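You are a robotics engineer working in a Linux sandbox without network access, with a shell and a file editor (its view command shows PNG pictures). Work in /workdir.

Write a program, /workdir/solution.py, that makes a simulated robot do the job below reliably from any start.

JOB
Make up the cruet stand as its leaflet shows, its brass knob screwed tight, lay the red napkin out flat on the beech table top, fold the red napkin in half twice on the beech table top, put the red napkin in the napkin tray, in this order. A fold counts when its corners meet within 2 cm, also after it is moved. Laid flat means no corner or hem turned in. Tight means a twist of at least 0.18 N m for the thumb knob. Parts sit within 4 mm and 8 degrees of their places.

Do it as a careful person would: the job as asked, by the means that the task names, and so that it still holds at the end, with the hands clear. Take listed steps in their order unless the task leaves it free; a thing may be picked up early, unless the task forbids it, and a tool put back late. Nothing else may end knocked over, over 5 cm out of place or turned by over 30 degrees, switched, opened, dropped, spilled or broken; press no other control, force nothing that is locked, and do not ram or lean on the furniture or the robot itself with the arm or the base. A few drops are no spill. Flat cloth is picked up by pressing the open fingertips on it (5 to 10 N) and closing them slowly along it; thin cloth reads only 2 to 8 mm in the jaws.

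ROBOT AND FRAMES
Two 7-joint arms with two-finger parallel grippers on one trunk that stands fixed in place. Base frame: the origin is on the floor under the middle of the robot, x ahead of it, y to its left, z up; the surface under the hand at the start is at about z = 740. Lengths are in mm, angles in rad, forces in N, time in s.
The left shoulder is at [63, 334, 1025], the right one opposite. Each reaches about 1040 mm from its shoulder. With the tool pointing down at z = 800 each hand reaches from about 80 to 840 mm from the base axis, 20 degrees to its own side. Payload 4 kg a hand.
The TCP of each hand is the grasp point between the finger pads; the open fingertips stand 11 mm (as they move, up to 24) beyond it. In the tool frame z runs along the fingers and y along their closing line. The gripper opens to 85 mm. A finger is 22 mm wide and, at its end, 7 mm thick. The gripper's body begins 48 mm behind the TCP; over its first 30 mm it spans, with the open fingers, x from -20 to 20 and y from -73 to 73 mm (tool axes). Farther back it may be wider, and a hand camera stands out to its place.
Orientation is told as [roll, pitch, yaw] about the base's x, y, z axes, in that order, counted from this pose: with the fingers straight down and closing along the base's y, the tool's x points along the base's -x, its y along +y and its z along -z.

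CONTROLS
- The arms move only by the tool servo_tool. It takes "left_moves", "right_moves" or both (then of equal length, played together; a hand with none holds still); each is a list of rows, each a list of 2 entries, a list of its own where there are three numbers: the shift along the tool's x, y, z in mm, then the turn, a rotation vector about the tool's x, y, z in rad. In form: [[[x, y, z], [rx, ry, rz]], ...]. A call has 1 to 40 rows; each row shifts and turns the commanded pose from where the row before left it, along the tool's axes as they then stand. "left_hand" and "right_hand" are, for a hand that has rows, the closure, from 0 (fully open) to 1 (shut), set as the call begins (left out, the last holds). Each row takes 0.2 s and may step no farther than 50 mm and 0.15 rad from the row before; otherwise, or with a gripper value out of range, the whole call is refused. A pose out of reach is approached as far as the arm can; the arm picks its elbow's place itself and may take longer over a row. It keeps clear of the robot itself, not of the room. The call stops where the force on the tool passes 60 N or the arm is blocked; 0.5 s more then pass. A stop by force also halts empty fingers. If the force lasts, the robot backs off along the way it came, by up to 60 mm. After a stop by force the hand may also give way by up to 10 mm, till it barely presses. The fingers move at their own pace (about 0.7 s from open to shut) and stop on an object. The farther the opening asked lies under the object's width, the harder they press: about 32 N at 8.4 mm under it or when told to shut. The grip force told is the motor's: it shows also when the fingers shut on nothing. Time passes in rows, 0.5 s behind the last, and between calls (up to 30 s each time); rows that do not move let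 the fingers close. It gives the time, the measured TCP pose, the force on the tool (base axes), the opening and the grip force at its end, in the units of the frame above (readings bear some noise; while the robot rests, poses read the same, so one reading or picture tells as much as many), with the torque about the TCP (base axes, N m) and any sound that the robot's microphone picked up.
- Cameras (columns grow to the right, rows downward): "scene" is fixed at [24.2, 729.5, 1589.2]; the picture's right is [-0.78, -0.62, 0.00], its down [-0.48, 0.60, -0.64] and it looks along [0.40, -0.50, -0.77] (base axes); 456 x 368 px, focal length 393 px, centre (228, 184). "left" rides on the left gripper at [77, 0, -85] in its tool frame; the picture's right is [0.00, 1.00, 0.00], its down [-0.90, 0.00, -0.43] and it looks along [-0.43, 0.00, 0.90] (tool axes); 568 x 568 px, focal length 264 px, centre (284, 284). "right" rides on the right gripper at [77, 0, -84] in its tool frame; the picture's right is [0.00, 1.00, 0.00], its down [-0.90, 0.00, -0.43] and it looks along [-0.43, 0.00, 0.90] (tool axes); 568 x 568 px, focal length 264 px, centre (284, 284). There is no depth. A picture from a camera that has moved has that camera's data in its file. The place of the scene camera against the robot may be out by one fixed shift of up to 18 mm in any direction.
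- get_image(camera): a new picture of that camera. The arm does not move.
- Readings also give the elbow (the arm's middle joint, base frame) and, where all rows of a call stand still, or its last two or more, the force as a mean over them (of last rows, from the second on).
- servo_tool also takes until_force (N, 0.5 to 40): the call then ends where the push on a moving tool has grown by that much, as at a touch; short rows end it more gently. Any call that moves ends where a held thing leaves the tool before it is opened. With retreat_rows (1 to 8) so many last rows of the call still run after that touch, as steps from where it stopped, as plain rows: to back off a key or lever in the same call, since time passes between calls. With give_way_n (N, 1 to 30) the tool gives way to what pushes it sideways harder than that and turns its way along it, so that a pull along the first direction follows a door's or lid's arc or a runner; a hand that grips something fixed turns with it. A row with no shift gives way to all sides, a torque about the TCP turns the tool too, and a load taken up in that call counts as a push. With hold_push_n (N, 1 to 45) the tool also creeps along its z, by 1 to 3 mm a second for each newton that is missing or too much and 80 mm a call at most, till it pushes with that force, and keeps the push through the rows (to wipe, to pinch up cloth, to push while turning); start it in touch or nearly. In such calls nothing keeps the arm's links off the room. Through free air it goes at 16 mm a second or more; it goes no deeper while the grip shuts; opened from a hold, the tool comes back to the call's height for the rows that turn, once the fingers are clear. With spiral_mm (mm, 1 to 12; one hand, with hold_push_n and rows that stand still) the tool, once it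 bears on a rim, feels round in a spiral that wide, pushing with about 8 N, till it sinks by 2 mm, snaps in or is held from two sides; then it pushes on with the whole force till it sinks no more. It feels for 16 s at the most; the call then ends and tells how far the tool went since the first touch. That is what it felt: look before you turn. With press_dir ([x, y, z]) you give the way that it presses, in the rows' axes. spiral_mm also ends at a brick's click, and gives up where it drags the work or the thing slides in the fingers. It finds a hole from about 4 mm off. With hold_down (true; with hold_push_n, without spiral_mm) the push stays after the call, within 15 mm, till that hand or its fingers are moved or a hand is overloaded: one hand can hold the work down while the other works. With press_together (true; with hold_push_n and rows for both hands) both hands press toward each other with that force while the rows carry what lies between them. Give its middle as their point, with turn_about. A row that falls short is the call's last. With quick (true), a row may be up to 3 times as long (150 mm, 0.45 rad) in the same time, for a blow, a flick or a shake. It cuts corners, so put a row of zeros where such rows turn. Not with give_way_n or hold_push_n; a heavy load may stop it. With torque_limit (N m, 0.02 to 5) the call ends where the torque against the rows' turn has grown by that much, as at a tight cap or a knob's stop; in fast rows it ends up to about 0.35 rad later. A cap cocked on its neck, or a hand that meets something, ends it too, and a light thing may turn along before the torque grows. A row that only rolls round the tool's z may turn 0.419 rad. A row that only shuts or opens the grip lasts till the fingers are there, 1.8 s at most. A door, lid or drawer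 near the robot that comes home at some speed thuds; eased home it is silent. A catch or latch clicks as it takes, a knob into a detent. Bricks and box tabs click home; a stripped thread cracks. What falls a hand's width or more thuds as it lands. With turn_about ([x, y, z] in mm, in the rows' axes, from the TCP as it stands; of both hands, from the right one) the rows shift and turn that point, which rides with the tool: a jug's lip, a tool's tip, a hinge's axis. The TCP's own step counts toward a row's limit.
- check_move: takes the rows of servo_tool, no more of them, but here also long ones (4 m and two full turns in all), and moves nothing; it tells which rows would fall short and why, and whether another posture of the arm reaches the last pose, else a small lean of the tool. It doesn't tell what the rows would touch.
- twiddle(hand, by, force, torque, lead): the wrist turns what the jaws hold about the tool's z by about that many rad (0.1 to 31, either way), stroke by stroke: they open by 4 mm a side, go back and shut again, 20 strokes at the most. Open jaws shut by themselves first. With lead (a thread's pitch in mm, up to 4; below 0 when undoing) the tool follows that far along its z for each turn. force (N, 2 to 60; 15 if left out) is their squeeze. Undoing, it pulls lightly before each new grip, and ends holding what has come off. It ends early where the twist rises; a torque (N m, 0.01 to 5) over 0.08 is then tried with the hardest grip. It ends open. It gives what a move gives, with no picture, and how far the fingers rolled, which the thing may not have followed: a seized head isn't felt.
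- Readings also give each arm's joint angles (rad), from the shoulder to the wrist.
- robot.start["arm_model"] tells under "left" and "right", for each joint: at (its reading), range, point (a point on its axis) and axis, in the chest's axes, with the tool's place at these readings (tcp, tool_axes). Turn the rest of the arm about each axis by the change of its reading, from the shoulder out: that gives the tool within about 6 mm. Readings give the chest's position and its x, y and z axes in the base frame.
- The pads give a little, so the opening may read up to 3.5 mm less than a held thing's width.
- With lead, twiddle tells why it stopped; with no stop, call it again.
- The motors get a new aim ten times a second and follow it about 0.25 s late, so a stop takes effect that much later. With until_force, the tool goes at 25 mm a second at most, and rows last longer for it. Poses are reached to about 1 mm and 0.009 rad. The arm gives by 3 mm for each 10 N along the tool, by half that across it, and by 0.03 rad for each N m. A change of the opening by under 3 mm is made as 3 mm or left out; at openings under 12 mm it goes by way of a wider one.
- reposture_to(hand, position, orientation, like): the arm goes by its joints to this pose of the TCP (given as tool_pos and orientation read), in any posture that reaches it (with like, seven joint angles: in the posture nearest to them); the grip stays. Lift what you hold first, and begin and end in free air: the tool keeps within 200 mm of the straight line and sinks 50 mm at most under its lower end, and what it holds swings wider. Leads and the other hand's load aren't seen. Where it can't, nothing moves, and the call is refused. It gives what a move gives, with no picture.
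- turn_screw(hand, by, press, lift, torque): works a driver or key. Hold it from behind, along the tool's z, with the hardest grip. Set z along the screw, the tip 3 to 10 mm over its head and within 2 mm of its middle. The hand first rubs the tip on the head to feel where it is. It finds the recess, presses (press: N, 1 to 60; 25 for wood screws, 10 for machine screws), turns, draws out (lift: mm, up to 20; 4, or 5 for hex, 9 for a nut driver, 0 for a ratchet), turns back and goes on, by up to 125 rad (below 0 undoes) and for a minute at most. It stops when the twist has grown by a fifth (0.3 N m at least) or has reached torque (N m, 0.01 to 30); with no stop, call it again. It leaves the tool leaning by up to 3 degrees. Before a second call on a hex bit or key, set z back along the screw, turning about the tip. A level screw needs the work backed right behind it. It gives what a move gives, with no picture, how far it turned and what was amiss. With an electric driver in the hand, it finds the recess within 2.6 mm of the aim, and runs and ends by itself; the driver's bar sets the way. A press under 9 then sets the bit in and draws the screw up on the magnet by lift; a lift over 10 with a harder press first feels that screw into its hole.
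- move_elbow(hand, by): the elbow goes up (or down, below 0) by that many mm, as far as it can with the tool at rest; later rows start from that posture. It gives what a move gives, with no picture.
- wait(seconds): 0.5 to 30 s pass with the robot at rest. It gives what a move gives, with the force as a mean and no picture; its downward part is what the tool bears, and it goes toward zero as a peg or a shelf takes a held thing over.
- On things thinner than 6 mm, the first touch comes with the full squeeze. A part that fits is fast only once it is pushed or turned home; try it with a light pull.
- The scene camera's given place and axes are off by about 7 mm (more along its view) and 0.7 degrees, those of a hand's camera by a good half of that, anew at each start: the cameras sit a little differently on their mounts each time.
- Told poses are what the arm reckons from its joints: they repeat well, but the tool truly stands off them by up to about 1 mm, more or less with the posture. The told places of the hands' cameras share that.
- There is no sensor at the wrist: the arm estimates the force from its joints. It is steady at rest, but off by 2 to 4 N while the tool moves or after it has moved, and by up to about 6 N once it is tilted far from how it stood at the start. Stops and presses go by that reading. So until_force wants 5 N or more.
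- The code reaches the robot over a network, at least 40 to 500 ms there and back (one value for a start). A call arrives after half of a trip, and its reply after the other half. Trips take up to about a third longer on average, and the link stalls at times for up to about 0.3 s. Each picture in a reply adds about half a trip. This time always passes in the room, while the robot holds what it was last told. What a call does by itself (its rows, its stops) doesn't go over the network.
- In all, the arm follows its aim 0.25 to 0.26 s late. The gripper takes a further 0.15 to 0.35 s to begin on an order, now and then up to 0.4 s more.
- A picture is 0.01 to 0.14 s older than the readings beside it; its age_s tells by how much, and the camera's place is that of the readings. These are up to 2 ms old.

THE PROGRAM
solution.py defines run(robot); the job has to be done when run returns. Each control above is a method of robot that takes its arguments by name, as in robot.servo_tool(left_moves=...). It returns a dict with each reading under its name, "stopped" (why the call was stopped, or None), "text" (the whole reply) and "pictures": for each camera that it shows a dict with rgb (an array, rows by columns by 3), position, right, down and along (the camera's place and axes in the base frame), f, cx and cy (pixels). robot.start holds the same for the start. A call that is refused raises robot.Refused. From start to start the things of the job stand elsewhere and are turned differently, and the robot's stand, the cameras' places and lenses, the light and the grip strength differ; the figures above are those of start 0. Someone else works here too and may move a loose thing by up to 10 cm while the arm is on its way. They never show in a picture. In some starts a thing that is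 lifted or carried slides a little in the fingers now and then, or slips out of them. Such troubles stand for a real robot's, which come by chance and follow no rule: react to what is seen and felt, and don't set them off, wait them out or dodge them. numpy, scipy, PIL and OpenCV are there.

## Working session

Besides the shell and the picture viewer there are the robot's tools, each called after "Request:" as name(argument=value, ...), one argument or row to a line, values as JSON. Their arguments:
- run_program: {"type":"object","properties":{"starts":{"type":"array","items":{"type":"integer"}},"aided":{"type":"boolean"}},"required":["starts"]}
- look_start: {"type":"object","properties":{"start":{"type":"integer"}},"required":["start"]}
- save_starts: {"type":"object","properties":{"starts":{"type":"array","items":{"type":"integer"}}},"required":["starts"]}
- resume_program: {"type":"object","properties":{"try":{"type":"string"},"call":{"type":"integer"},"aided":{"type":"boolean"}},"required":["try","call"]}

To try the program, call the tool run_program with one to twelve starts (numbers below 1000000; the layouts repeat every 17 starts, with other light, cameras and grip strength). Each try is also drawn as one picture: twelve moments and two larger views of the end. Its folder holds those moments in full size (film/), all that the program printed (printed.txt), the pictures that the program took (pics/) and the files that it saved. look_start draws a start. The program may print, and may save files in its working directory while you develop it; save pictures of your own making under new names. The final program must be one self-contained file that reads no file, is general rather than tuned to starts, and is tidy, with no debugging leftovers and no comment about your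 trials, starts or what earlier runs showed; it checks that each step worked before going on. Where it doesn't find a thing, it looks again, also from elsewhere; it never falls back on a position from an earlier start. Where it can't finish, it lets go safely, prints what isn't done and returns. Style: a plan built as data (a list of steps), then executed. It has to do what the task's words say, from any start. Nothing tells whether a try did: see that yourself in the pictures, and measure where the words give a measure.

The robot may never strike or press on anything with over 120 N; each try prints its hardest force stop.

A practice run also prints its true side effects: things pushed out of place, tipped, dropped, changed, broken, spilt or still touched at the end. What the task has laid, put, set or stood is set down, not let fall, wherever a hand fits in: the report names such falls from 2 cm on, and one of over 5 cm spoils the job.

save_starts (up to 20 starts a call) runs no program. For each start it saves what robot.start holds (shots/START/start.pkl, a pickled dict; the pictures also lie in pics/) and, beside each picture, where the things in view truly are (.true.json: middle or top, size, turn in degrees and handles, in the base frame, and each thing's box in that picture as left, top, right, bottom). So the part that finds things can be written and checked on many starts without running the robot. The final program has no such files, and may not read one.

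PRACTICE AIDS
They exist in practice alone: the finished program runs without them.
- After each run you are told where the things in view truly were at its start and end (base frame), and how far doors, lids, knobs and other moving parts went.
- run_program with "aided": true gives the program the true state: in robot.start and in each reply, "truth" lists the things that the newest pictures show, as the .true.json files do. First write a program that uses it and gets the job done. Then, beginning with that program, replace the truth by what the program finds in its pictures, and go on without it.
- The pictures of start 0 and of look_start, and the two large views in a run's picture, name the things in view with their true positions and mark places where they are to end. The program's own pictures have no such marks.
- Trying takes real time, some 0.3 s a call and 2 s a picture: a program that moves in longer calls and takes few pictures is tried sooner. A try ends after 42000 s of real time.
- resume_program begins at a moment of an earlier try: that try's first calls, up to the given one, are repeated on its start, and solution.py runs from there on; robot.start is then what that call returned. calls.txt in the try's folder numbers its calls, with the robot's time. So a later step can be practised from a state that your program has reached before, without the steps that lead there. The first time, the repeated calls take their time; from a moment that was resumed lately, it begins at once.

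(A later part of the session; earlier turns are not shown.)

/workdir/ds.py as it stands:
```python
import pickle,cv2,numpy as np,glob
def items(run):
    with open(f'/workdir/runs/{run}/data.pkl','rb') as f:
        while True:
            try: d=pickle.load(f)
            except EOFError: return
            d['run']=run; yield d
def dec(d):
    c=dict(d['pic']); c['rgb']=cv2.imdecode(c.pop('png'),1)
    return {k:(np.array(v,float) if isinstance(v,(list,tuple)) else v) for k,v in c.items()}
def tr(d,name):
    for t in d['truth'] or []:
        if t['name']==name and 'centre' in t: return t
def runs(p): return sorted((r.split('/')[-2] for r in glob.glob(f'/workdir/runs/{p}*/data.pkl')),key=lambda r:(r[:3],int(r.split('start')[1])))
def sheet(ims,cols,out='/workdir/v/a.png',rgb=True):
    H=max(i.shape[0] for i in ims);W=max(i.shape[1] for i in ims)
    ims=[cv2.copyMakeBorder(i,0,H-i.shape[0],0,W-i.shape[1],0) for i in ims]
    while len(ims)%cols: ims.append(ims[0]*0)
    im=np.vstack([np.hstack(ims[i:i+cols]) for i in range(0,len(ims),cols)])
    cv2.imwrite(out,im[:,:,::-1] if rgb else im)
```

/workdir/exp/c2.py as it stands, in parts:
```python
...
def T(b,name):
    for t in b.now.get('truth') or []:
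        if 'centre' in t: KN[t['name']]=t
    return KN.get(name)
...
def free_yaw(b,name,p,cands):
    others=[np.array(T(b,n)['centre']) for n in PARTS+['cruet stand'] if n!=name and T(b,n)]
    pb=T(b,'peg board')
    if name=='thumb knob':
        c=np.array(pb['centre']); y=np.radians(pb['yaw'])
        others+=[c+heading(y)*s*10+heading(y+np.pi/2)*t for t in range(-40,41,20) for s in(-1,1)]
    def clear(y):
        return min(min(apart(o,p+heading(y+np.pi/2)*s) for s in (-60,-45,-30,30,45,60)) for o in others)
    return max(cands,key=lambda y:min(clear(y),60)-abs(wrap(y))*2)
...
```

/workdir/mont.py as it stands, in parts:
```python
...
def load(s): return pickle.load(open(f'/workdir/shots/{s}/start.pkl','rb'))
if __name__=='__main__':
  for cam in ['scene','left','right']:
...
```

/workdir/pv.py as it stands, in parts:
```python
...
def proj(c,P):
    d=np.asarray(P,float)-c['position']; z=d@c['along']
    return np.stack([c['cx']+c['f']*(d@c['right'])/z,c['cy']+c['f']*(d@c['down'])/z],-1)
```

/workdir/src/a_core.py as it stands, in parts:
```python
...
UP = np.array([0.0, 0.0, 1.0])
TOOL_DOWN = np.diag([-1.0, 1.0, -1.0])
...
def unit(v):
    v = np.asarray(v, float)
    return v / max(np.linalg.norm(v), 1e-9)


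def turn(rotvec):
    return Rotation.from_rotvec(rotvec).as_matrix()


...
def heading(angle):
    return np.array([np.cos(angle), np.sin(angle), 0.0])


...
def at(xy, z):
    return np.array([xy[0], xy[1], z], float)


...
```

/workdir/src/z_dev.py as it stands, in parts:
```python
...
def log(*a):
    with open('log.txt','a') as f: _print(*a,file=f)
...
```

View /workdir/v/a.png

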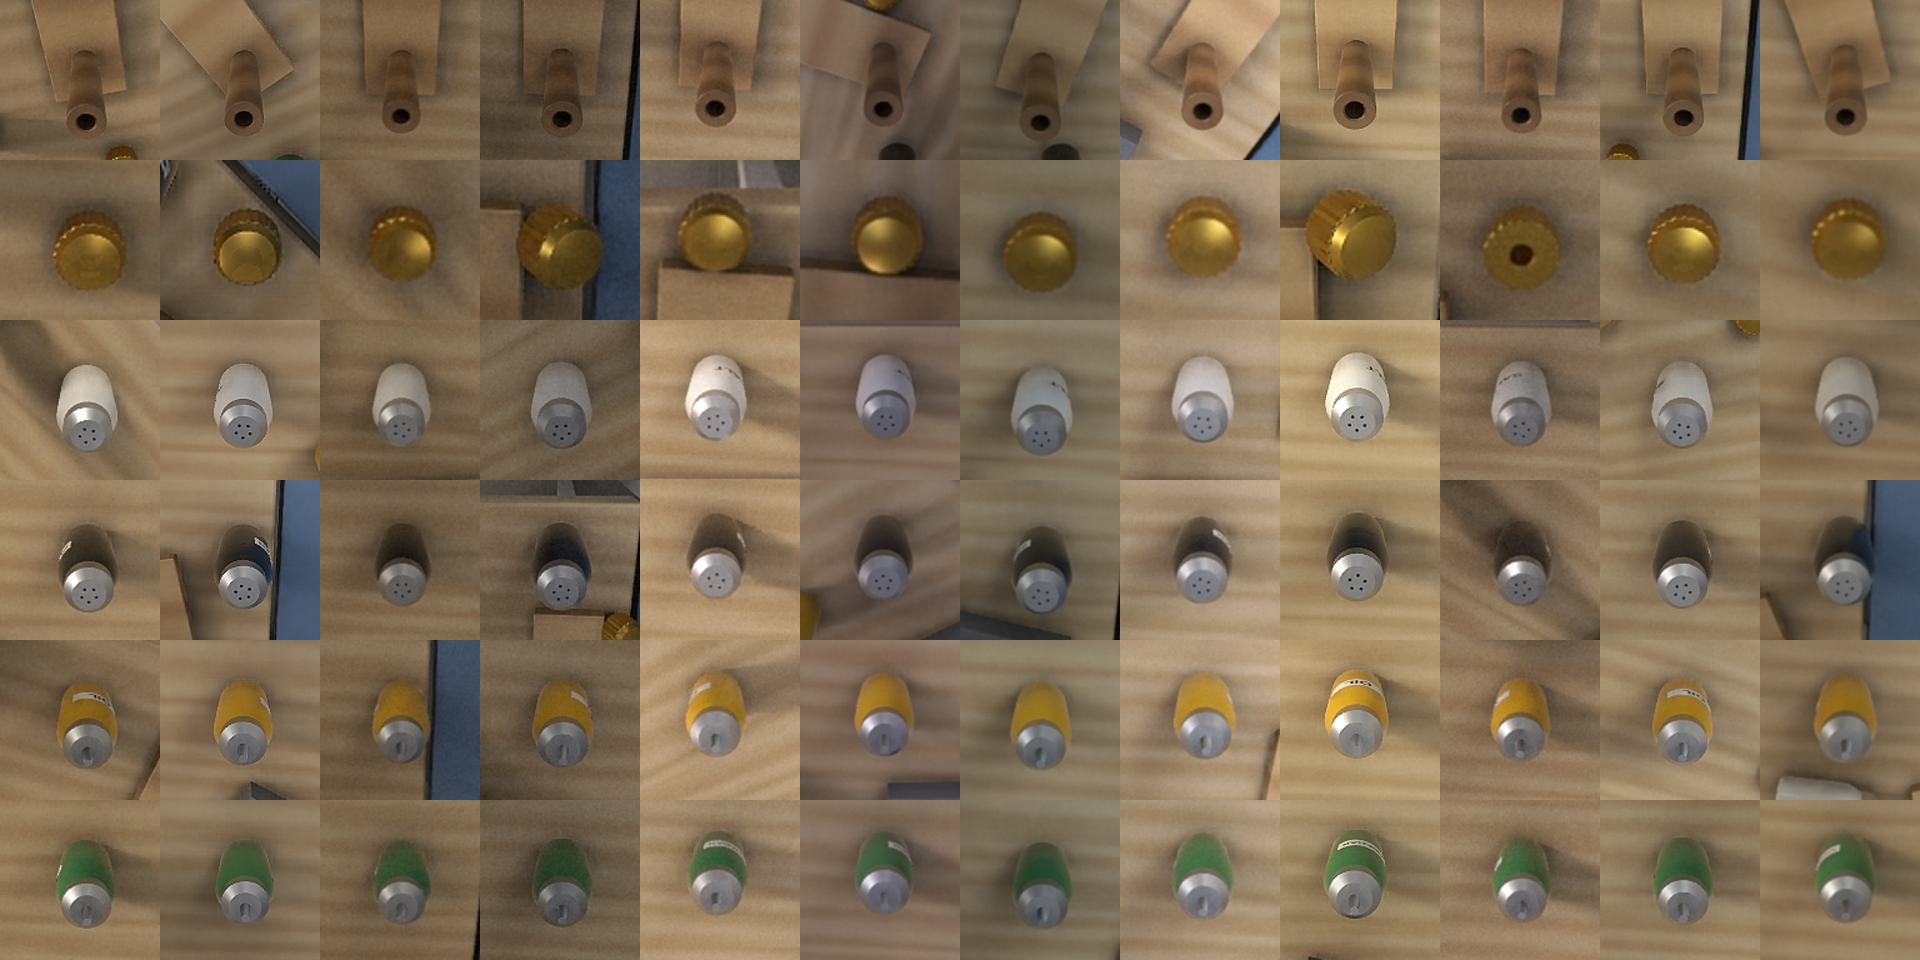

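View /workdir/v/b.png

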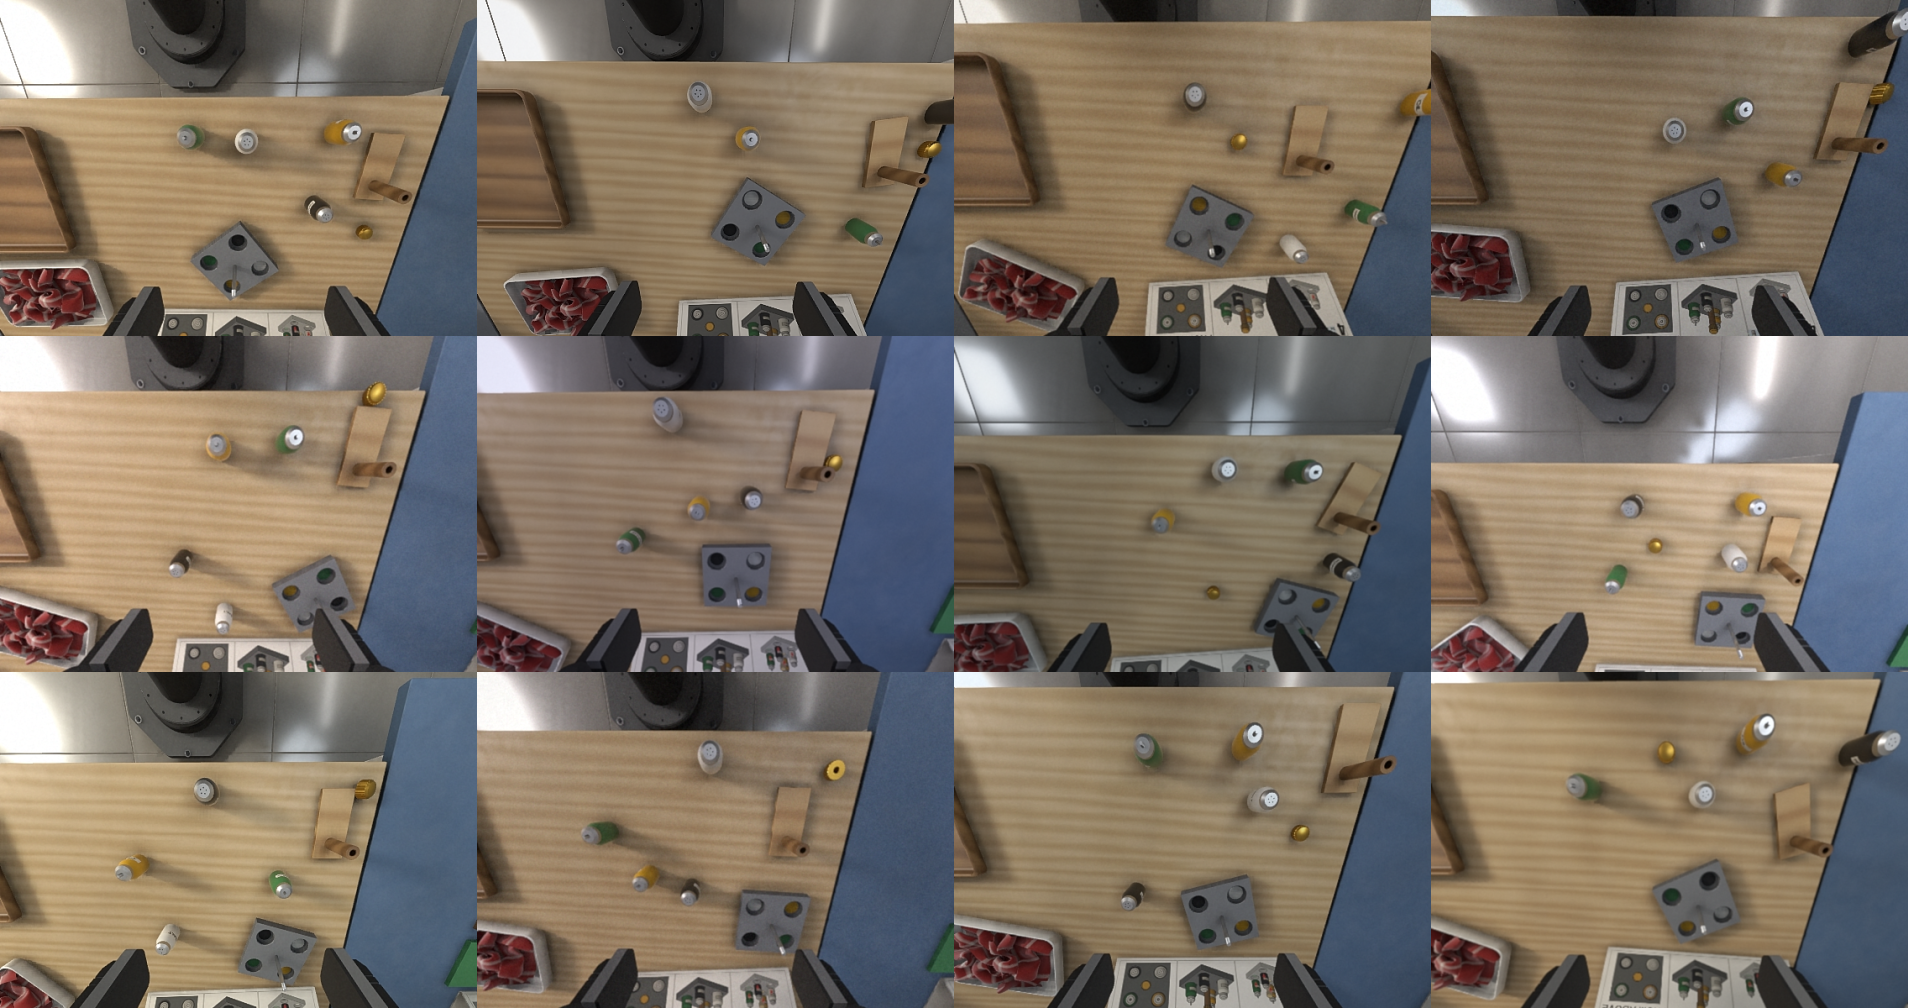

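```bash
cd /workdir && python3 - <<'E'
import sys; sys.path.insert(0,'/workdir')
from ds import *; from pv import proj
from scipy.spatial.transform import Rotation as Ro
ims=[]
for r in runs('016')[:6]:
    d=next(d for d in items(r) if d['tag']=='over:salt shaker'); c=dec(d)
    p=np.array(d['now']['left_tool_pos']); R=Ro.from_euler('xyz',d['now']['left_orientation']).as_matrix()@np.diag([-1,1,-1.])
    print(r,c['f'],c['cx'],c['cy'],np.round(R.T@(c['position']-p),1),np.round(R.T@c['along'],3),np.round(R.T@c['right'],3),d['now']['left_grip_width'])
    for s in (-1,1):
        u0=284+s*125-55; v0=305; k=5
        im=cv2.resize(np.clip(255*(c['rgb'][v0:v0+110,u0:u0+110]/255.)**.6,0,255).astype(np.uint8),None,fx=k,fy=k,interpolation=cv2.INTER_CUBIC)[:,:480]
        P=lambda x,y,z: tuple(np.round((proj(c,p+R@np.array([x,s*y,z]))-[u0,v0])*k).astype(int).tolist())
        for a,b in [((11,42.5,11),(-11,42.5,11)),((11,42.5,11),(11,49.5,11)),((11,42.5,11),(11,42.5,-26)),((-11,42.5,11),(-11,42.5,-26)),((11,49.5,11),(11,49.5,-26))]:
            cv2.line(im,P(*a),P(*b),(255,0,0),1)
        ims.append(im[:400])
sheet(ims,4)
E
```

```text
016_start1 264.0 284.0 284.0 [ 76.1   0.6 -85.7] [-0.431 -0.001  0.902] [0.002 1.    0.002] 85.2
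016_start2 264.0 284.0 284.0 [ 76.7   0.7 -85.3] [-0.431  0.002  0.902] [ 0.002  1.    -0.002] 85.3
016_start3 264.0 284.0 284.0 [ 76.4   0.3 -85.4] [-0.43  -0.     0.903] [-0.001  1.     0.   ] 85.1
016_start4 264.0 284.0 284.0 [ 76.3   0.3 -85.6] [-0.429 -0.002  0.903] [0.001 1.    0.003] 84.7
016_start5 264.0 284.0 284.0 [ 76.2   0.6 -85.4] [-0.431  0.     0.902] [0.001 1.    0.   ] 85.1
016_start6 264.0 284.0 284.0 [ 76.3   0.8 -85.6] [-0.43  -0.002  0.903] [0.    1.    0.002] 85.1
```

View /workdir/v/a.png

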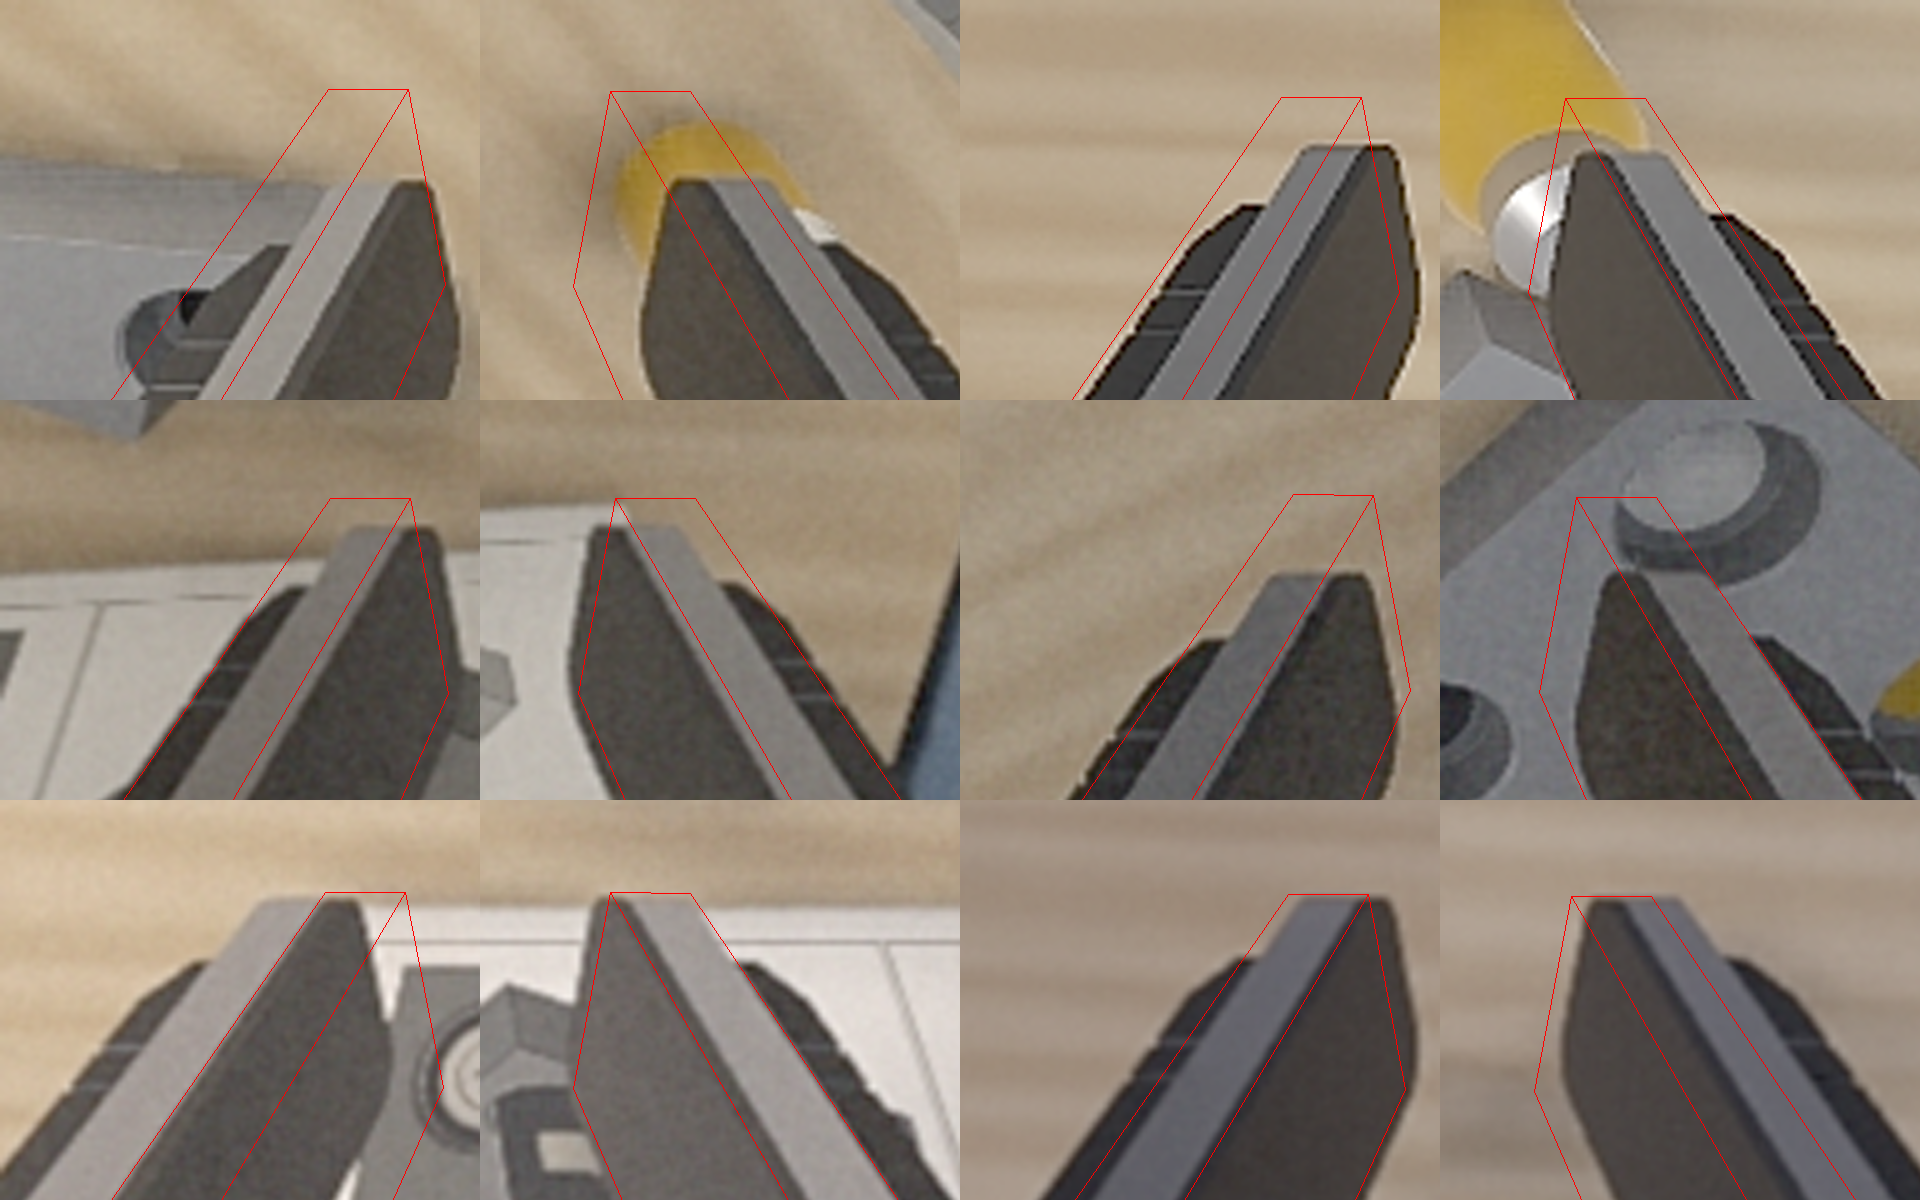

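```bash
cd /workdir && cat > /tmp/cal.py <<'E'
import sys; sys.path.insert(0,'/workdir')
exec(open('/workdir/src/a_core.py').read())
from ds import *
class View:
    def __init__(s,c,mount=np.zeros(6)):
        s.c=c; A=np.array([c['right'],c['down'],c['along']]).T; A=Rotation.from_matrix(A).as_matrix()
        s.p0,s.A0=c['position'],A; s.set(mount)
        s.lum=np.log(c['rgb'].astype(np.float32).mean(2)+10)
    def set(s,m): s.p=s.p0+s.A0@m[:3]; s.A=s.A0@turn(m[3:6])
    def proj(s,P):
        d=(P-s.p)@s.A; return d[...,:2]/d[...,2:]*s.c['f']+[s.c['cx']-.5,s.c['cy']-.5]
def edges(img,px,nrm,reach):
    t=np.arange(-reach-1,reach+1.01,.25); tan=nrm[:,::-1]*[1,-1]
    L=px[:,None,None]+nrm[:,None,None]*t[None,:,None,None]+tan[:,None,None]*np.array([-1,0,1.])[None,None,:,None]
    v=ndimage.map_coordinates(img,[L[...,1],L[...,0]],order=1,mode='nearest').mean(2)
    g=ndimage.gaussian_filter1d(v,3,axis=1,order=1)[:,4:-4]*4; k=g.argmax(1)
    return t[4:-4][k],g.max(1)
def wells(x,idx):
    a=np.radians(np.arange(0,360,15)); out=[];N=[]
    for i in idx:
        c=at(x[:2],766+x[5])+(54.5+x[3])*heading(x[2]+np.pi/4+i*np.pi/2); n=np.stack([np.cos(a),np.sin(a),0*a],1)
        out.append(c+(19+x[4])*n); N.append(n)
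    return np.vstack(out),np.vstack(N)
if __name__=='__main__':
  res={}
  for r in runs('016'):
    D=[d for d in items(r)]; st=tr(D[1],'cruet stand')
    use=[]
    for d in D:
        t=d['tag']
        if t in('survey:cruet stand','over:cruet stand','carry:handle post','done:handle post','carry:thumb knob','done:thumb knob','carry:salt shaker'): use.append((d,[0,1,2,3]))
        if t=='carry:pepper shaker': use.append((d,[0,1,3]))
        if t=='carry:sesame oil cruet': use.append((d,[0,1]))
        if t=='carry:rice vinegar cruet': use.append((d,[0]))
    V=[View(dec(d)) for d,_ in use]
    x=np.r_[st['centre'][:2],np.radians(st['yaw']),0,0,0,np.zeros(6)]
    for reach in (12,10,7,4,3,2,2):
        obs=[]
        for v,(d,idx) in zip(V,use):
            v.set(x[6:]); P,N=wells(x,idx); px=v.proj(P); n=v.proj(P+N*.5)-px; tn=v.proj(P+np.cross(UP,N)*.5)-px
            m=np.stack([tn[:,1],-tn[:,0]],1); m*=np.sign((m*n).sum(1))[:,None]/np.linalg.norm(m,axis=1)[:,None]
            o,g=edges(v.lum,px,m,reach); ok=(g>.04)&(px.min(1)>5)&(px[:,1]<(320 if 'carry' not in d['tag'] else 265))&(px[:,0]<560)
            obs.append((px+m*o[:,None],m,ok))
        def f(x):
            out=[]
            for v,(d,idx),(q,m,ok) in zip(V,use,obs):
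                v.set(x[6:]); out.append(((v.proj(wells(x,idx)[0])-q)*m).sum(1)[ok])
            return np.concatenate(out+[x[6:9]/10,x[9:]/.02,x[5:6]*30,x[3:5]*(30 if reach>3 else 1),(x[:2]-st['centre'][:2])*(3 if reach>3 else 0)])
        o=optimize.least_squares(f,x,loss='cauchy',f_scale=reach/5,x_scale=np.r_[1,1,.02,1,1,1,1,1,1,.005,.005,.005]); x=o.x
    print(r,np.round(x[:2]-st['centre'][:2],1),np.round(np.degrees(x[2])-st['yaw'],1),np.round(x[3:5],2),np.round(x[6:9],1),np.round(np.degrees(x[9:]),2),'med',np.round(np.median(np.abs(o.fun)),2),len(o.fun))
    res[r]=x
  pickle.dump(res,open('/workdir/cal016.pkl','wb'))
E
python3 /tmp/cal.py
```

```text
016_start1 [0.2 0.2] -0.2 [ 0.51 -0.12] [-2.8 -3.2  3.7] [ 0.15 -0.32  0.26] med 0.24 602
016_start2 [0.1 0.5] 0.5 [0.79 0.06] [-1.2 -2.6 -4.3] [ 0.02 -0.19 -0.38] med 0.24 693
016_start3 [-0.1 -0.2] -0.1 [ 0.67 -0.17] [ 0.5 -1.1 -7.3] [ 0.05 -0.31  0.14] med 0.25 686
016_start4 [-0.3 -0.6] 0.0 [ 0.61 -0.05] [-2.3 -3.8  3.8] [-0.17  0.19  0.06] med 0.24 554
016_start5 [0.3 0.3] 0.6 [ 0.62 -0.3 ] [3.1 3.1 2.9] [ 0.02 -0.13 -0.06] med 0.25 650
016_start6 [-0.1 -0. ] -0.4 [ 0.38 -0.3 ] [-1.3  0.9 -0.2] [-0.51 -0.35  0.02] med 0.24 708
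016_start7 [ 0.  -0.3] -0.2 [ 0.81 -0.04] [ 0.4 -2.5  2.4] [ 0.63 -0.23 -0.1 ] med 0.24 559
016_start8 [0.2 0.6] 0.3 [ 0.82 -0.04] [-0.   3.9  5.7] [ 0.52 -0.18 -0.19] med 0.25 543
016_start9 [-0.5 -1.7] -0.3 [ 0.6  -0.02] [ 0.2  2.4 11.4] [0.14 0.29 0.36] med 0.24 427
016_start10 [-0.   0.5] 0.2 [ 0.92 -0.19] [ 0.7  0.5 -2.3] [ 0.24 -0.18 -0.25] med 0.25 508
016_start11 [ 0.4 -0.6] 0.2 [ 0.62 -0.08] [-1.1 -2.2  2.8] [-0.18 -0.04 -0.  ] med 0.24 563
016_start12 [-0.9 -0.3] -0.3 [ 0.56 -0.3 ] [-1.6 -2.3  8. ] [-0.47 -0.53 -0.04] med 0.25 706
```

```bash
cd /workdir && cat > /tmp/cal2.py <<'E'
import sys; sys.path.insert(0,'/tmp')
from cal import *
res=pickle.load(open('/workdir/cal016.pkl','rb'))
ims=[]
for r in runs('016'):
    acc=[]
    for d in items(r):
        if d['now']['left_grip_width']<84: continue
        v=View(dec(d),res[r][6:])
        p=np.array(d['now']['left_tool_pos']); R=Rotation.from_euler('xyz',d['now']['left_orientation']).as_matrix()@TOOL_DOWN
        # rectify on plane x=11 (tool)
        y=np.arange(-70,70,.1); z=np.arange(20,-25,-.1)
        P=p+np.stack(np.broadcast_arrays(11.,y[None],z[:,None]),-1)@R.T
        uv=v.proj(P).astype(np.float32); acc.append(cv2.remap(v.c['rgb'],uv[...,0],uv[...,1],cv2.INTER_CUBIC))
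    im=np.median(acc,0); im=np.clip(255*(im/255)**.6,0,255).astype(np.uint8)
    for s in(-1,1):
        for yy in (42.5,49.5): cv2.line(im,(int((s*yy+70)*10),0),(int((s*yy+70)*10),450),(255,0,0))
    cv2.line(im,(0,90),(1400,90),(255,0,0))
    ims.append(np.hstack([im[:,80:400],im[:,1000:1320]])[:330])
sheet(ims,3)
E
python3 /tmp/cal2.py
```

```text
(no output)
```

View /workdir/v/a.png

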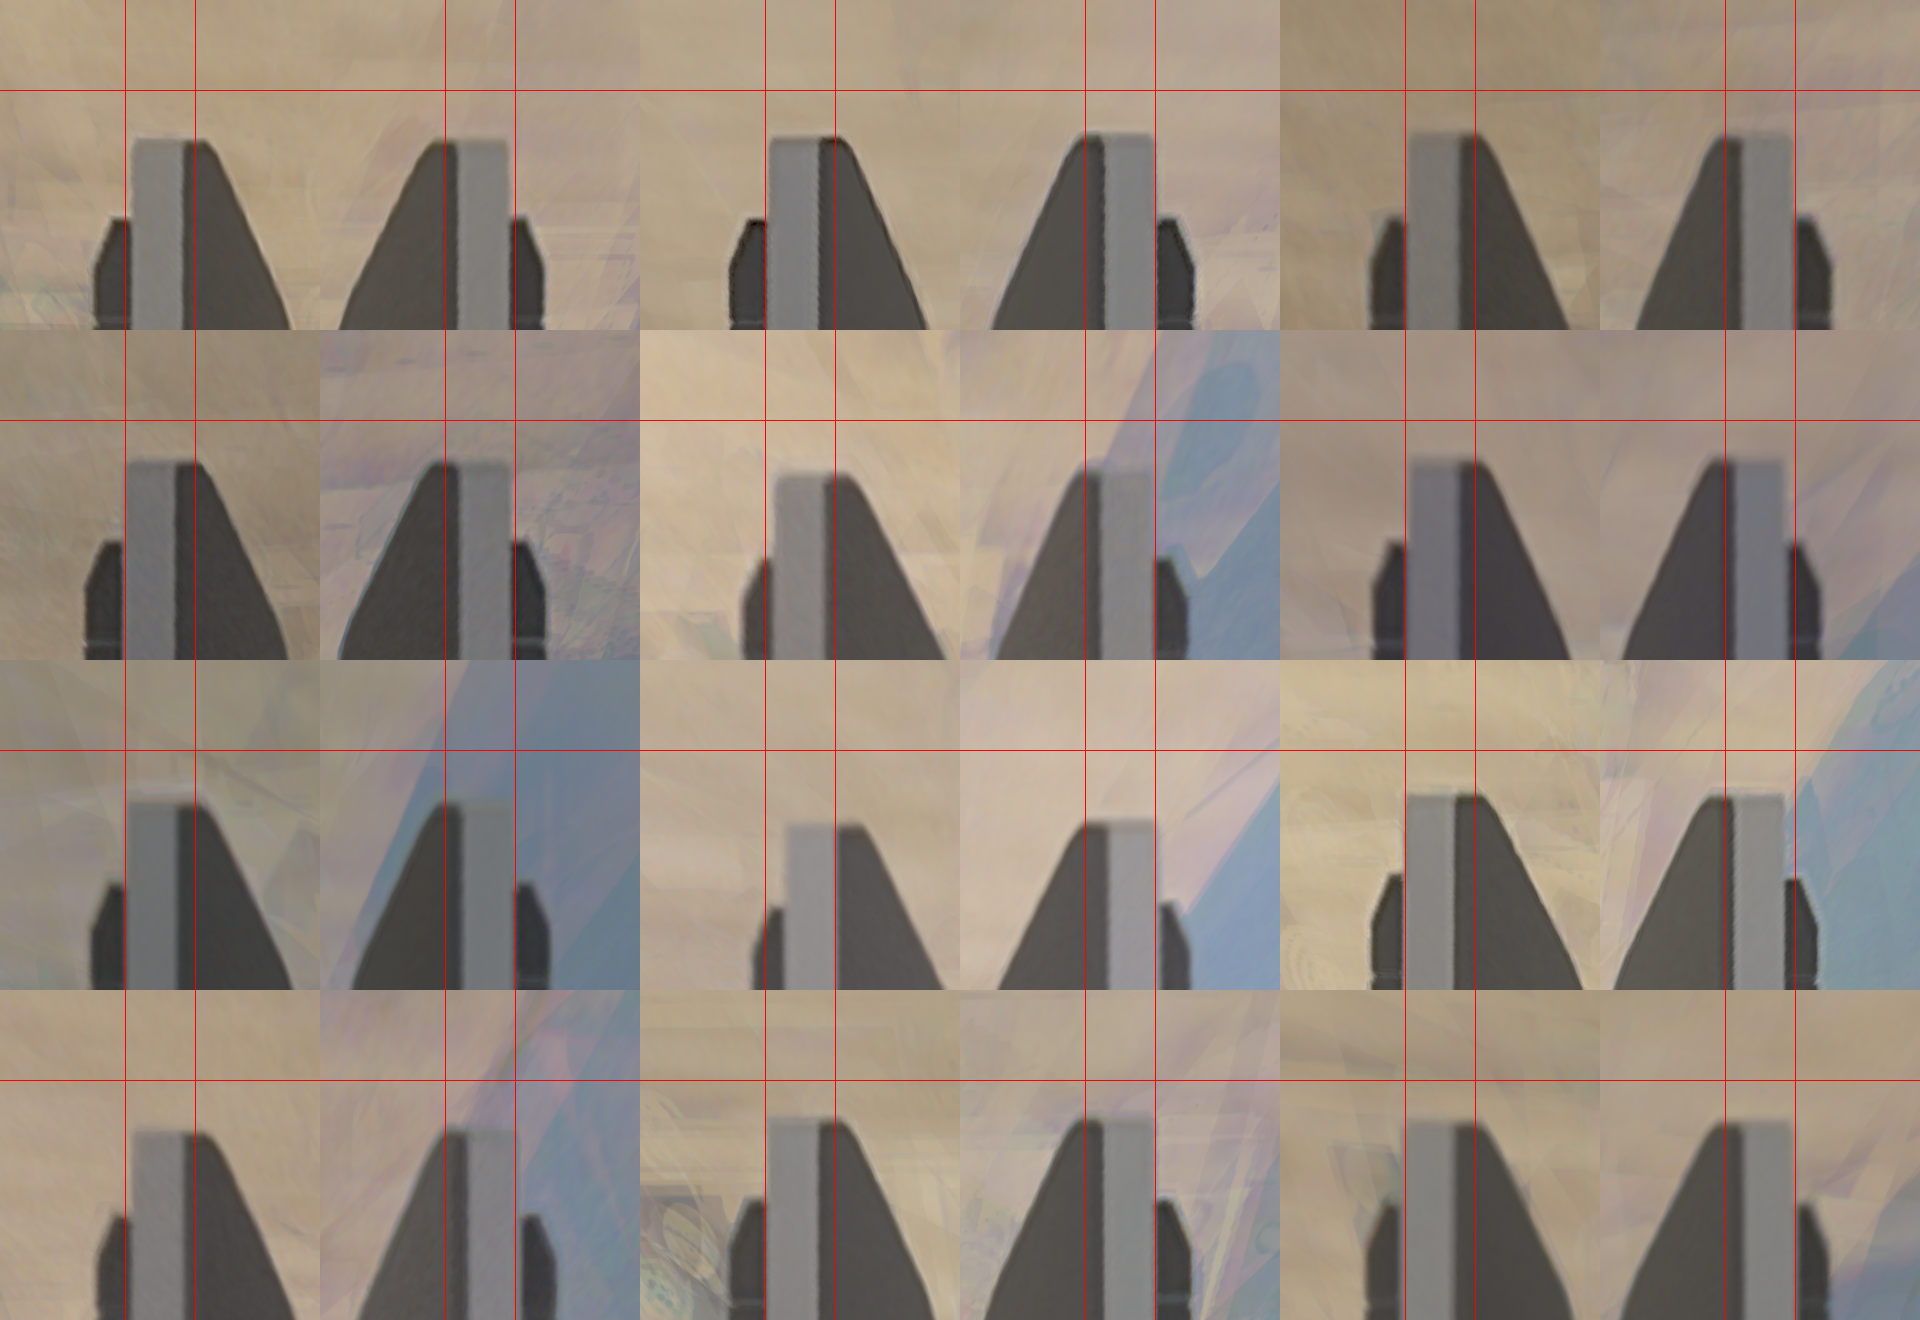

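```bash
cd /workdir && cat > /tmp/cal3.py <<'E'
import sys; sys.path.insert(0,'/tmp')
from cal import *
res=pickle.load(open('/workdir/cal016.pkl','rb'))
def fing(g):
    segs=[((11,g[0],-26),(11,g[0],3)),((11,g[1],-6),(11,g[1],-24)),((7,42.5,g[2]),(-7,42.5,g[2])),((g[3],42.5,1),(g[3],42.5,-16))]
    P=[];T=[]
    for s in(1,-1):
        for (a,b),sg in zip(segs,(1,1,-1,-1)):
            a=np.array(a)*[1,s,1];b=np.array(b)*[1,s,1]
            P.append(np.linspace(a,b,10)); T.append(np.tile(unit(b-a)*s*sg,(10,1)))
    return np.vstack(P),np.vstack(T)
def toolview(d):
    c=dec(d); p=np.array(d['now']['left_tool_pos']); R=Rotation.from_euler('xyz',d['now']['left_orientation']).as_matrix()@TOOL_DOWN
    c['position']=R.T@(c['position']-p)
    for k in('right','down','along'): c[k]=R.T@c[k]
    return View(c)
def nrm(v,P,T):
    px=v.proj(P); t=v.proj(P+T*.3)-px; t/=np.linalg.norm(t,axis=1)[:,None]; return px,np.stack([-t[:,1],t[:,0]],1)
g0=np.array([44,49,6.5,-11.]); out=[]
for r in runs('016'):
    V=[toolview(d) for d in items(r) if d['now']['left_grip_width']>84]
    x=np.r_[res[r][6:],g0]
    for reach in(6,4,3,2):
        obs=[]
        for v in V:
            v.set(x[:6]); px,m=nrm(v,*fing(x[6:])); o,g=edges(v.lum,px,m,reach); obs.append((px+m*o[:,None],m,g>.05))
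        def f(x):
            o=[]
            for v,(q,m,ok) in zip(V,obs):
                v.set(x[:6]); o.append(((v.proj(fing(x[6:])[0])-q)*m).sum(1)[ok])
            return np.concatenate(o+[(x[:3]-res[r][6:9])/10,(x[3:6]-res[r][9:])/.02,(x[6:8]-g0[:2])*[50,0],(x[8:]-g0[2:])*[50,0]])
        o=optimize.least_squares(f,x,loss='soft_l1',f_scale=.5,x_scale=[1,1,1,.005,.005,.005,1,1,1,1]); x=o.x
    print(r,len(V),np.round(x[:3]-res[r][6:9],1),np.round(np.degrees(x[3:6]-res[r][9:]),2),np.round(x[6:],2),np.round(np.median(abs(o.fun)),2),len(o.fun)/len(V), np.round(np.std([v.p0 for v in V],0),2))
E
python3 /tmp/cal3.py
```

```text
016_start1 16 [ 0.4 -0.1 -0.7] [-0.01 -0.09  0.28] [ 44.    49.15   6.5  -15.22] 0.27 46.125 [0.19 0.22 0.17]
016_start2 16 [-0.2  0.8 -0.2] [0.02 0.06 0.06] [44.   49.02  6.5  -9.15] 0.5 71.9375 [0.19 0.22 0.21]
016_start3 16 [-1.2  3.6 -5. ] [ 0.67  0.28 -0.6 ] [ 44.    49.4    6.5  -19.91] 0.48 43.5 [0.2  0.29 0.26]
016_start4 16 [ 0.3  0.6 -0.5] [ 0.04  0.02 -0.03] [44.   49.18  6.5  -8.36] 0.48 46.1875 [0.09 0.2  0.18]
016_start5 16 [-0.1  2.9 -6. ] [ 0.28 -0.    0.17] [ 44.    49.36   6.5  -12.98] 0.48 40.75 [0.32 0.27 0.28]
016_start6 16 [ 0.3  3.9 -7.6] [ 0.48 -0.09 -0.27] [ 44.    49.4    6.5  -18.58] 0.3 39.0 [0.13 0.15 0.2 ]
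016_start7 16 [-0.6  2.7 -4.1] [ 0.37  0.1  -0.44] [ 44.    49.4    6.5  -13.42] 0.46 41.5 [0.2  0.13 0.41]
016_start8 16 [-1.9  1.1 -4. ] [-0.01  0.34 -0.07] [ 44.    49.39   6.5  -12.7 ] 0.27 37.875 [0.11 0.23 0.21]
016_start9 16 [ 0.9  0.8 -1.6] [-0.01 -0.19 -0.08] [44.   49.08  6.5  -9.16] 0.27 49.125 [0.19 0.23 0.23]
016_start10 16 [-0.5  5.  -8.1] [0.61 0.23 0.53] [ 44.    49.41   6.5  -14.66] 0.54 36.0625 [0.33 0.26 0.31]
016_start11 16 [-0.6  5.4 -7.8] [ 0.92  0.25 -0.03] [ 44.    49.23   6.5  -13.04] 0.51 39.0 [0.26 0.22 0.31]
016_start12 16 [ 0.6  4.3 -5.6] [ 0.72 -0.34 -0.14] [ 44.    49.45   6.5  -16.86] 0.5 41.375 [0.33 0.24 0.33]
```

```bash
cd /workdir && sed -i 's/(1,1,-1,-1)/(1,1,1,1)/' /tmp/cal3.py && python3 /tmp/cal3.py
```

```text
016_start1 16 [ 0.   1.1 -3. ] [0.09 0.01 0.03] [ 44.    49.16   6.5  -10.71] 0.25 80.375 [0.19 0.22 0.17]
016_start2 16 [ 0.1  2.  -2.3] [ 0.2  -0.07  0.08] [ 44.    49.04   6.5  -11.  ] 0.5 80.4375 [0.19 0.22 0.21]
016_start3 16 [-0.1  1.5 -2.3] [ 0.14  0.05 -0.03] [ 44.    49.37   6.5  -10.29] 0.48 80.4375 [0.2  0.29 0.26]
016_start4 16 [ 0.5  1.9 -2.8] [ 0.19 -0.06  0.03] [ 44.    49.2    6.5  -10.67] 0.5 79.9375 [0.09 0.2  0.18]
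016_start5 16 [-0.4  1.  -2.6] [0.07 0.1  0.09] [ 44.    49.35   6.5  -10.39] 0.3 78.75 [0.32 0.27 0.28]
016_start6 16 [ 0.5  1.6 -3.7] [ 0.17 -0.05  0.03] [ 44.    49.38   6.5  -10.25] 0.25 80.5625 [0.13 0.15 0.2 ]
016_start7 16 [ 0.1  1.  -1.4] [ 0.09 -0.02 -0.04] [ 44.    49.4    6.5  -10.24] 0.49 78.9375 [0.2  0.13 0.41]
016_start8 16 [-1.6 -0.5 -1.2] [-0.2   0.24  0.06] [ 44.    49.39   6.5  -10.31] 0.25 79.6875 [0.11 0.23 0.21]
016_start9 16 [ 0.9  1.7 -3.3] [ 0.15 -0.17 -0.09] [ 44.    49.09   6.5  -10.86] 0.26 79.6875 [0.19 0.23 0.23]
016_start10 16 [-0.9  1.3 -1.8] [ 0.14  0.15 -0.04] [ 44.    49.38   6.5  -10.34] 0.5 79.9375 [0.33 0.26 0.31]
016_start11 16 [-0.   2.2 -3. ] [0.24 0.02 0.07] [ 44.    49.22   6.5  -10.69] 0.5 80.625 [0.26 0.22 0.31]
016_start12 16 [ 0.1  2.1 -2. ] [0.33 0.02 0.  ] [ 44.    49.44   6.5  -10.2 ] 0.5 80.1875 [0.33 0.24 0.33]
```

```bash
cd /workdir && cat > /tmp/cal4.py <<'E'
import sys; sys.path.insert(0,'/tmp')
exec(open('/tmp/cal3.py').read().split('g0=')[0])
def fing(g):
    y1,y2,zt,xf,xn,yi=g
    segs=[((xn,y1,-26),(xn,y1,3)),((xn,y2,-6),(xn,y2,-24)),((7,yi,zt),(-7,yi,zt)),((xf,yi,1),(xf,yi,-16))]
    P=[];T=[]
    for s in(1,-1):
        for (a,b) in segs:
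            a=np.array(a)*[1,s,1];b=np.array(b)*[1,s,1]
            P.append(np.linspace(a,b,12)); T.append(np.tile(unit(b-a)*s,(12,1)))
    return np.vstack(P),np.vstack(T)
g=np.array([44,49,6.5,-11.,11,42.5])
VV={r:[toolview(d) for d in items(r) if d['now']['left_grip_width']>84] for r in runs('016')}
obs=[]
for r,V in VV.items():
    for v in V[::2]:
        v.set(res[r][6:]); px,m=nrm(v,*fing(g)); o,s=edges(v.lum,px,m,7); obs.append((v,px+m*o[:,None],m,s>.05))
f=lambda g: np.concatenate([((v.proj(fing(g)[0])-q)*m).sum(1)[ok] for v,q,m,ok in obs])
o=optimize.least_squares(f,g,loss='soft_l1'); g=o.x; print(np.round(g,2),np.median(abs(o.fun)))
P,T=fing(g)
for r,V in VV.items():
  errs=[]
  for v in V[:6]:
    x=res[r][6:].copy(); x[3:]=0
    for reach in(8,4,3,2):
        v.set(x); px,m=nrm(v,P,T); o,s=edges(v.lum,px,m,reach); q=px+m*o[:,None]; ok=s>.05
        def f(x):
            v.set(x); return np.r_[((v.proj(P)-q)*m).sum(1)[ok],x[:3]/10,x[3:]/.003]
        o=optimize.least_squares(f,x,loss='soft_l1',f_scale=.5,x_scale=[1,1,1,.005,.005,.005]); x=o.x
    e=[]
    for Q in ([0,0,100.],[0,0,180.],[150,150,320.]):
        Q=np.array(Q); v.set(res[r][6:]); d=(Q-v.p)@v.A; v.set(x); d=v.A@d; e.append((v.p+d*(Q[2]-v.p[2])/d[2]-Q)[:2])
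    errs.append(np.ravel(e))
  print(r,np.round(x-res[r][6:],1)[:3],np.round(np.degrees(x[3:]-res[r][9:]),2),np.round(np.mean(errs,0),1),np.round(np.std(errs,0),1),np.round(np.median(abs(o.fun)),2))
E
python3 /tmp/cal4.py
```

```text
[ 47.57  53.24  15.3  -16.32   5.84  45.34] 0.7335837105804917
016_start1 [ 1.8  1.2 -5. ] [-0.15  0.44  2.29] [-0.1  0.7 -0.2  1.2 -0.2  2.9] [0.8 1.4 0.6 2.  1.6 6.5] 0.27
016_start2 [-0.7  0.1 -0.6] [-0.03  0.08  0.07] [-0.6  0.6 -0.5  1.  -0.8  3.3] [0.8 1.4 0.6 2.  1.6 6.5] 0.25
016_start3 [-0.5  0.1 -1.5] [-0.05  0.16 -0.17] [-0.3  0.5 -0.3  0.8  0.4  1.6] [0.4 0.6 0.3 0.9 0.8 2.8] 0.19
016_start4 [ 0.6  0.5 -1. ] [ 0.16 -0.09  0.03] [0.2 0.2 0.4 0.1 0.7 0.2] [0.1 0.1 0.1 0.1 0.2 0.3] 0.02
016_start5 [ 0.8  0.8 -1.4] [-0.03  0.15  0.7 ] [-0.2  0.3 -0.2  0.6 -0.4  1.5] [0.4 0.5 0.3 0.7 0.5 1.9] 0.07
016_start6 [-0.3  1.1 -1.9] [ 0.46  0.26 -0.13] [0.7 0.7 1.5 0.9 4.2 2.2] [0.1 0.2 0.1 0.2 0.1 0.3] 0.24
016_start7 [-0.1 -1.5  0.9] [-0.62  0.07 -0.01] [-1.3  0.8 -2.2  1.2 -4.3  2. ] [0.6 0.7 0.4 1.  0.6 3.3] 0.24
016_start8 [-1.6 -1.8  1.7] [-0.53  0.15 -0.05] [-0.  -0.9 -1.  -0.6 -3.4 -0.9] [0.1 0.3 0.1 0.4 0.2 0.7] 0.23
016_start9 [0.9 0.3 0. ] [-0.13 -0.24 -0.13] [-0.8  0.3 -1.  -0.1 -1.4 -1.1] [0.2 0.1 0.2 0.1 0.2 0.2] 0.25
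016_start10 [-0.7 -0.5 -0. ] [-0.24  0.14  0.02] [-0.3 -0.2 -0.7 -0.1 -1.2 -0.2] [0.5 0.3 0.5 0.3 0.5 0.5] 0.22
016_start11 [ 0.   0.5 -0.9] [0.17 0.05 0.03] [-0.3  0.   0.1  0.1  0.8  0.7] [0.3 0.1 0.3 0.1 0.5 0.3] 0.06
016_start12 [-1.   0.8  0.9] [ 0.43  0.35 -0.21] [0.3 0.4 0.8 0.7 2.6 1. ] [0.2 0.2 0.2 0.2 0.2 0.4] 0.23
```

```bash
cd /workdir && python3 - <<'E'
s=open('/tmp/cal4.py').read()
s=s.replace("o=optimize.least_squares(f,g,loss='soft_l1'); g=o.x;","o=optimize.least_squares(lambda h:f(np.r_[h[:4],11,42.5]),g[:4],loss='soft_l1'); g=np.r_[o.x,11,42.5];")
s=s.replace("for v in V[:6]:","for k in range(0,12,3):\n    v=V[k]; v.lum=np.median([w.lum for w in V[k:k+4]],0)").replace("x[3:]/.003","x[3:]/.007")
open('/tmp/cal4.py','w').write(s)
E
python3 /tmp/cal4.py
```

```text
[ 44.12  49.4    9.21 -10.48  11.    42.5 ] 0.8054209578906965
016_start1 [-0.7 -0.9 -0.1] [-0.15  0.21 -0.05] [0.2 0.1 0.  0.2 0.2 0.1] [0.1 0.1 0.1 0.1 0.1 0.3] 0.02
016_start2 [-0.1 -0.2  0.5] [-0.04 -0.04  0.01] [-0.3  0.1 -0.4  0.2 -0.7  0.4] [0.2 0.3 0.2 0.4 0.2 0.7] 0.25
016_start3 [-1.1  0.   1.3] [-0.04  0.17 -0.11] [-0.2  0.  -0.4  0.1 -0.2 -0.2] [0.2 0.3 0.2 0.3 0.5 0.5] 0.02
016_start4 [ 0.6  0.6 -0.5] [ 0.13 -0.04 -0.03] [0.1 0.5 0.3 0.4 0.8 0.7] [0.1 0.2 0.1 0.3 0.4 0.3] 0.02
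016_start5 [-1.2  0.2 -0.2] [-0.08  0.1   0.07] [ 0.2 -0.2  0.1 -0.1  0.   0.4] [0.4 0.4 0.4 0.4 0.4 0.4] 0.02
016_start6 [ 0.4  0.4 -1.5] [ 0.31  0.08 -0.07] [0.7 0.3 1.3 0.3 3.  0.9] [0.3 0.3 0.3 0.3 0.5 0.5] 0.19
016_start7 [ 0.3 -0.7  1.6] [-0.54  0.08 -0.06] [-0.8  0.3 -1.6  0.4 -3.3 -0.3] [0.4 0.2 0.4 0.3 0.5 0.5] 0.22
016_start8 [-1.5 -2.2  1.9] [-0.53  0.26  0.12] [ 0.2 -0.9 -0.7 -0.6 -2.9 -0.8] [0.2 0.2 0.2 0.3 0.4 0.2] 0.16
016_start9 [ 0.7  0.1 -0.5] [-0.07 -0.11 -0.09] [-0.1  0.3 -0.2  0.  -0.1 -0.6] [0.1 0.2 0.1 0.3 0.3 0.6] 0.22
016_start10 [-0.8 -0.1  0.8] [-0.22  0.05  0.05] [-0.4 -0.3 -0.7 -0.1 -1.3 -0.1] [0.6 0.3 0.7 0.3 0.9 0.3] 0.01
016_start11 [-0.4  0.7 -1.2] [0.21 0.07 0.09] [-0.1  0.1  0.2  0.3  0.9  1.1] [0.2 0.2 0.3 0.2 0.4 0.2] 0.02
016_start12 [0.5 1.9 0.3] [ 0.25  0.07 -0.09] [-0.2  0.4  0.1  0.5  1.2  0.5] [0.6 0.2 0.5 0.2 0.5 0.3] 0.24
```

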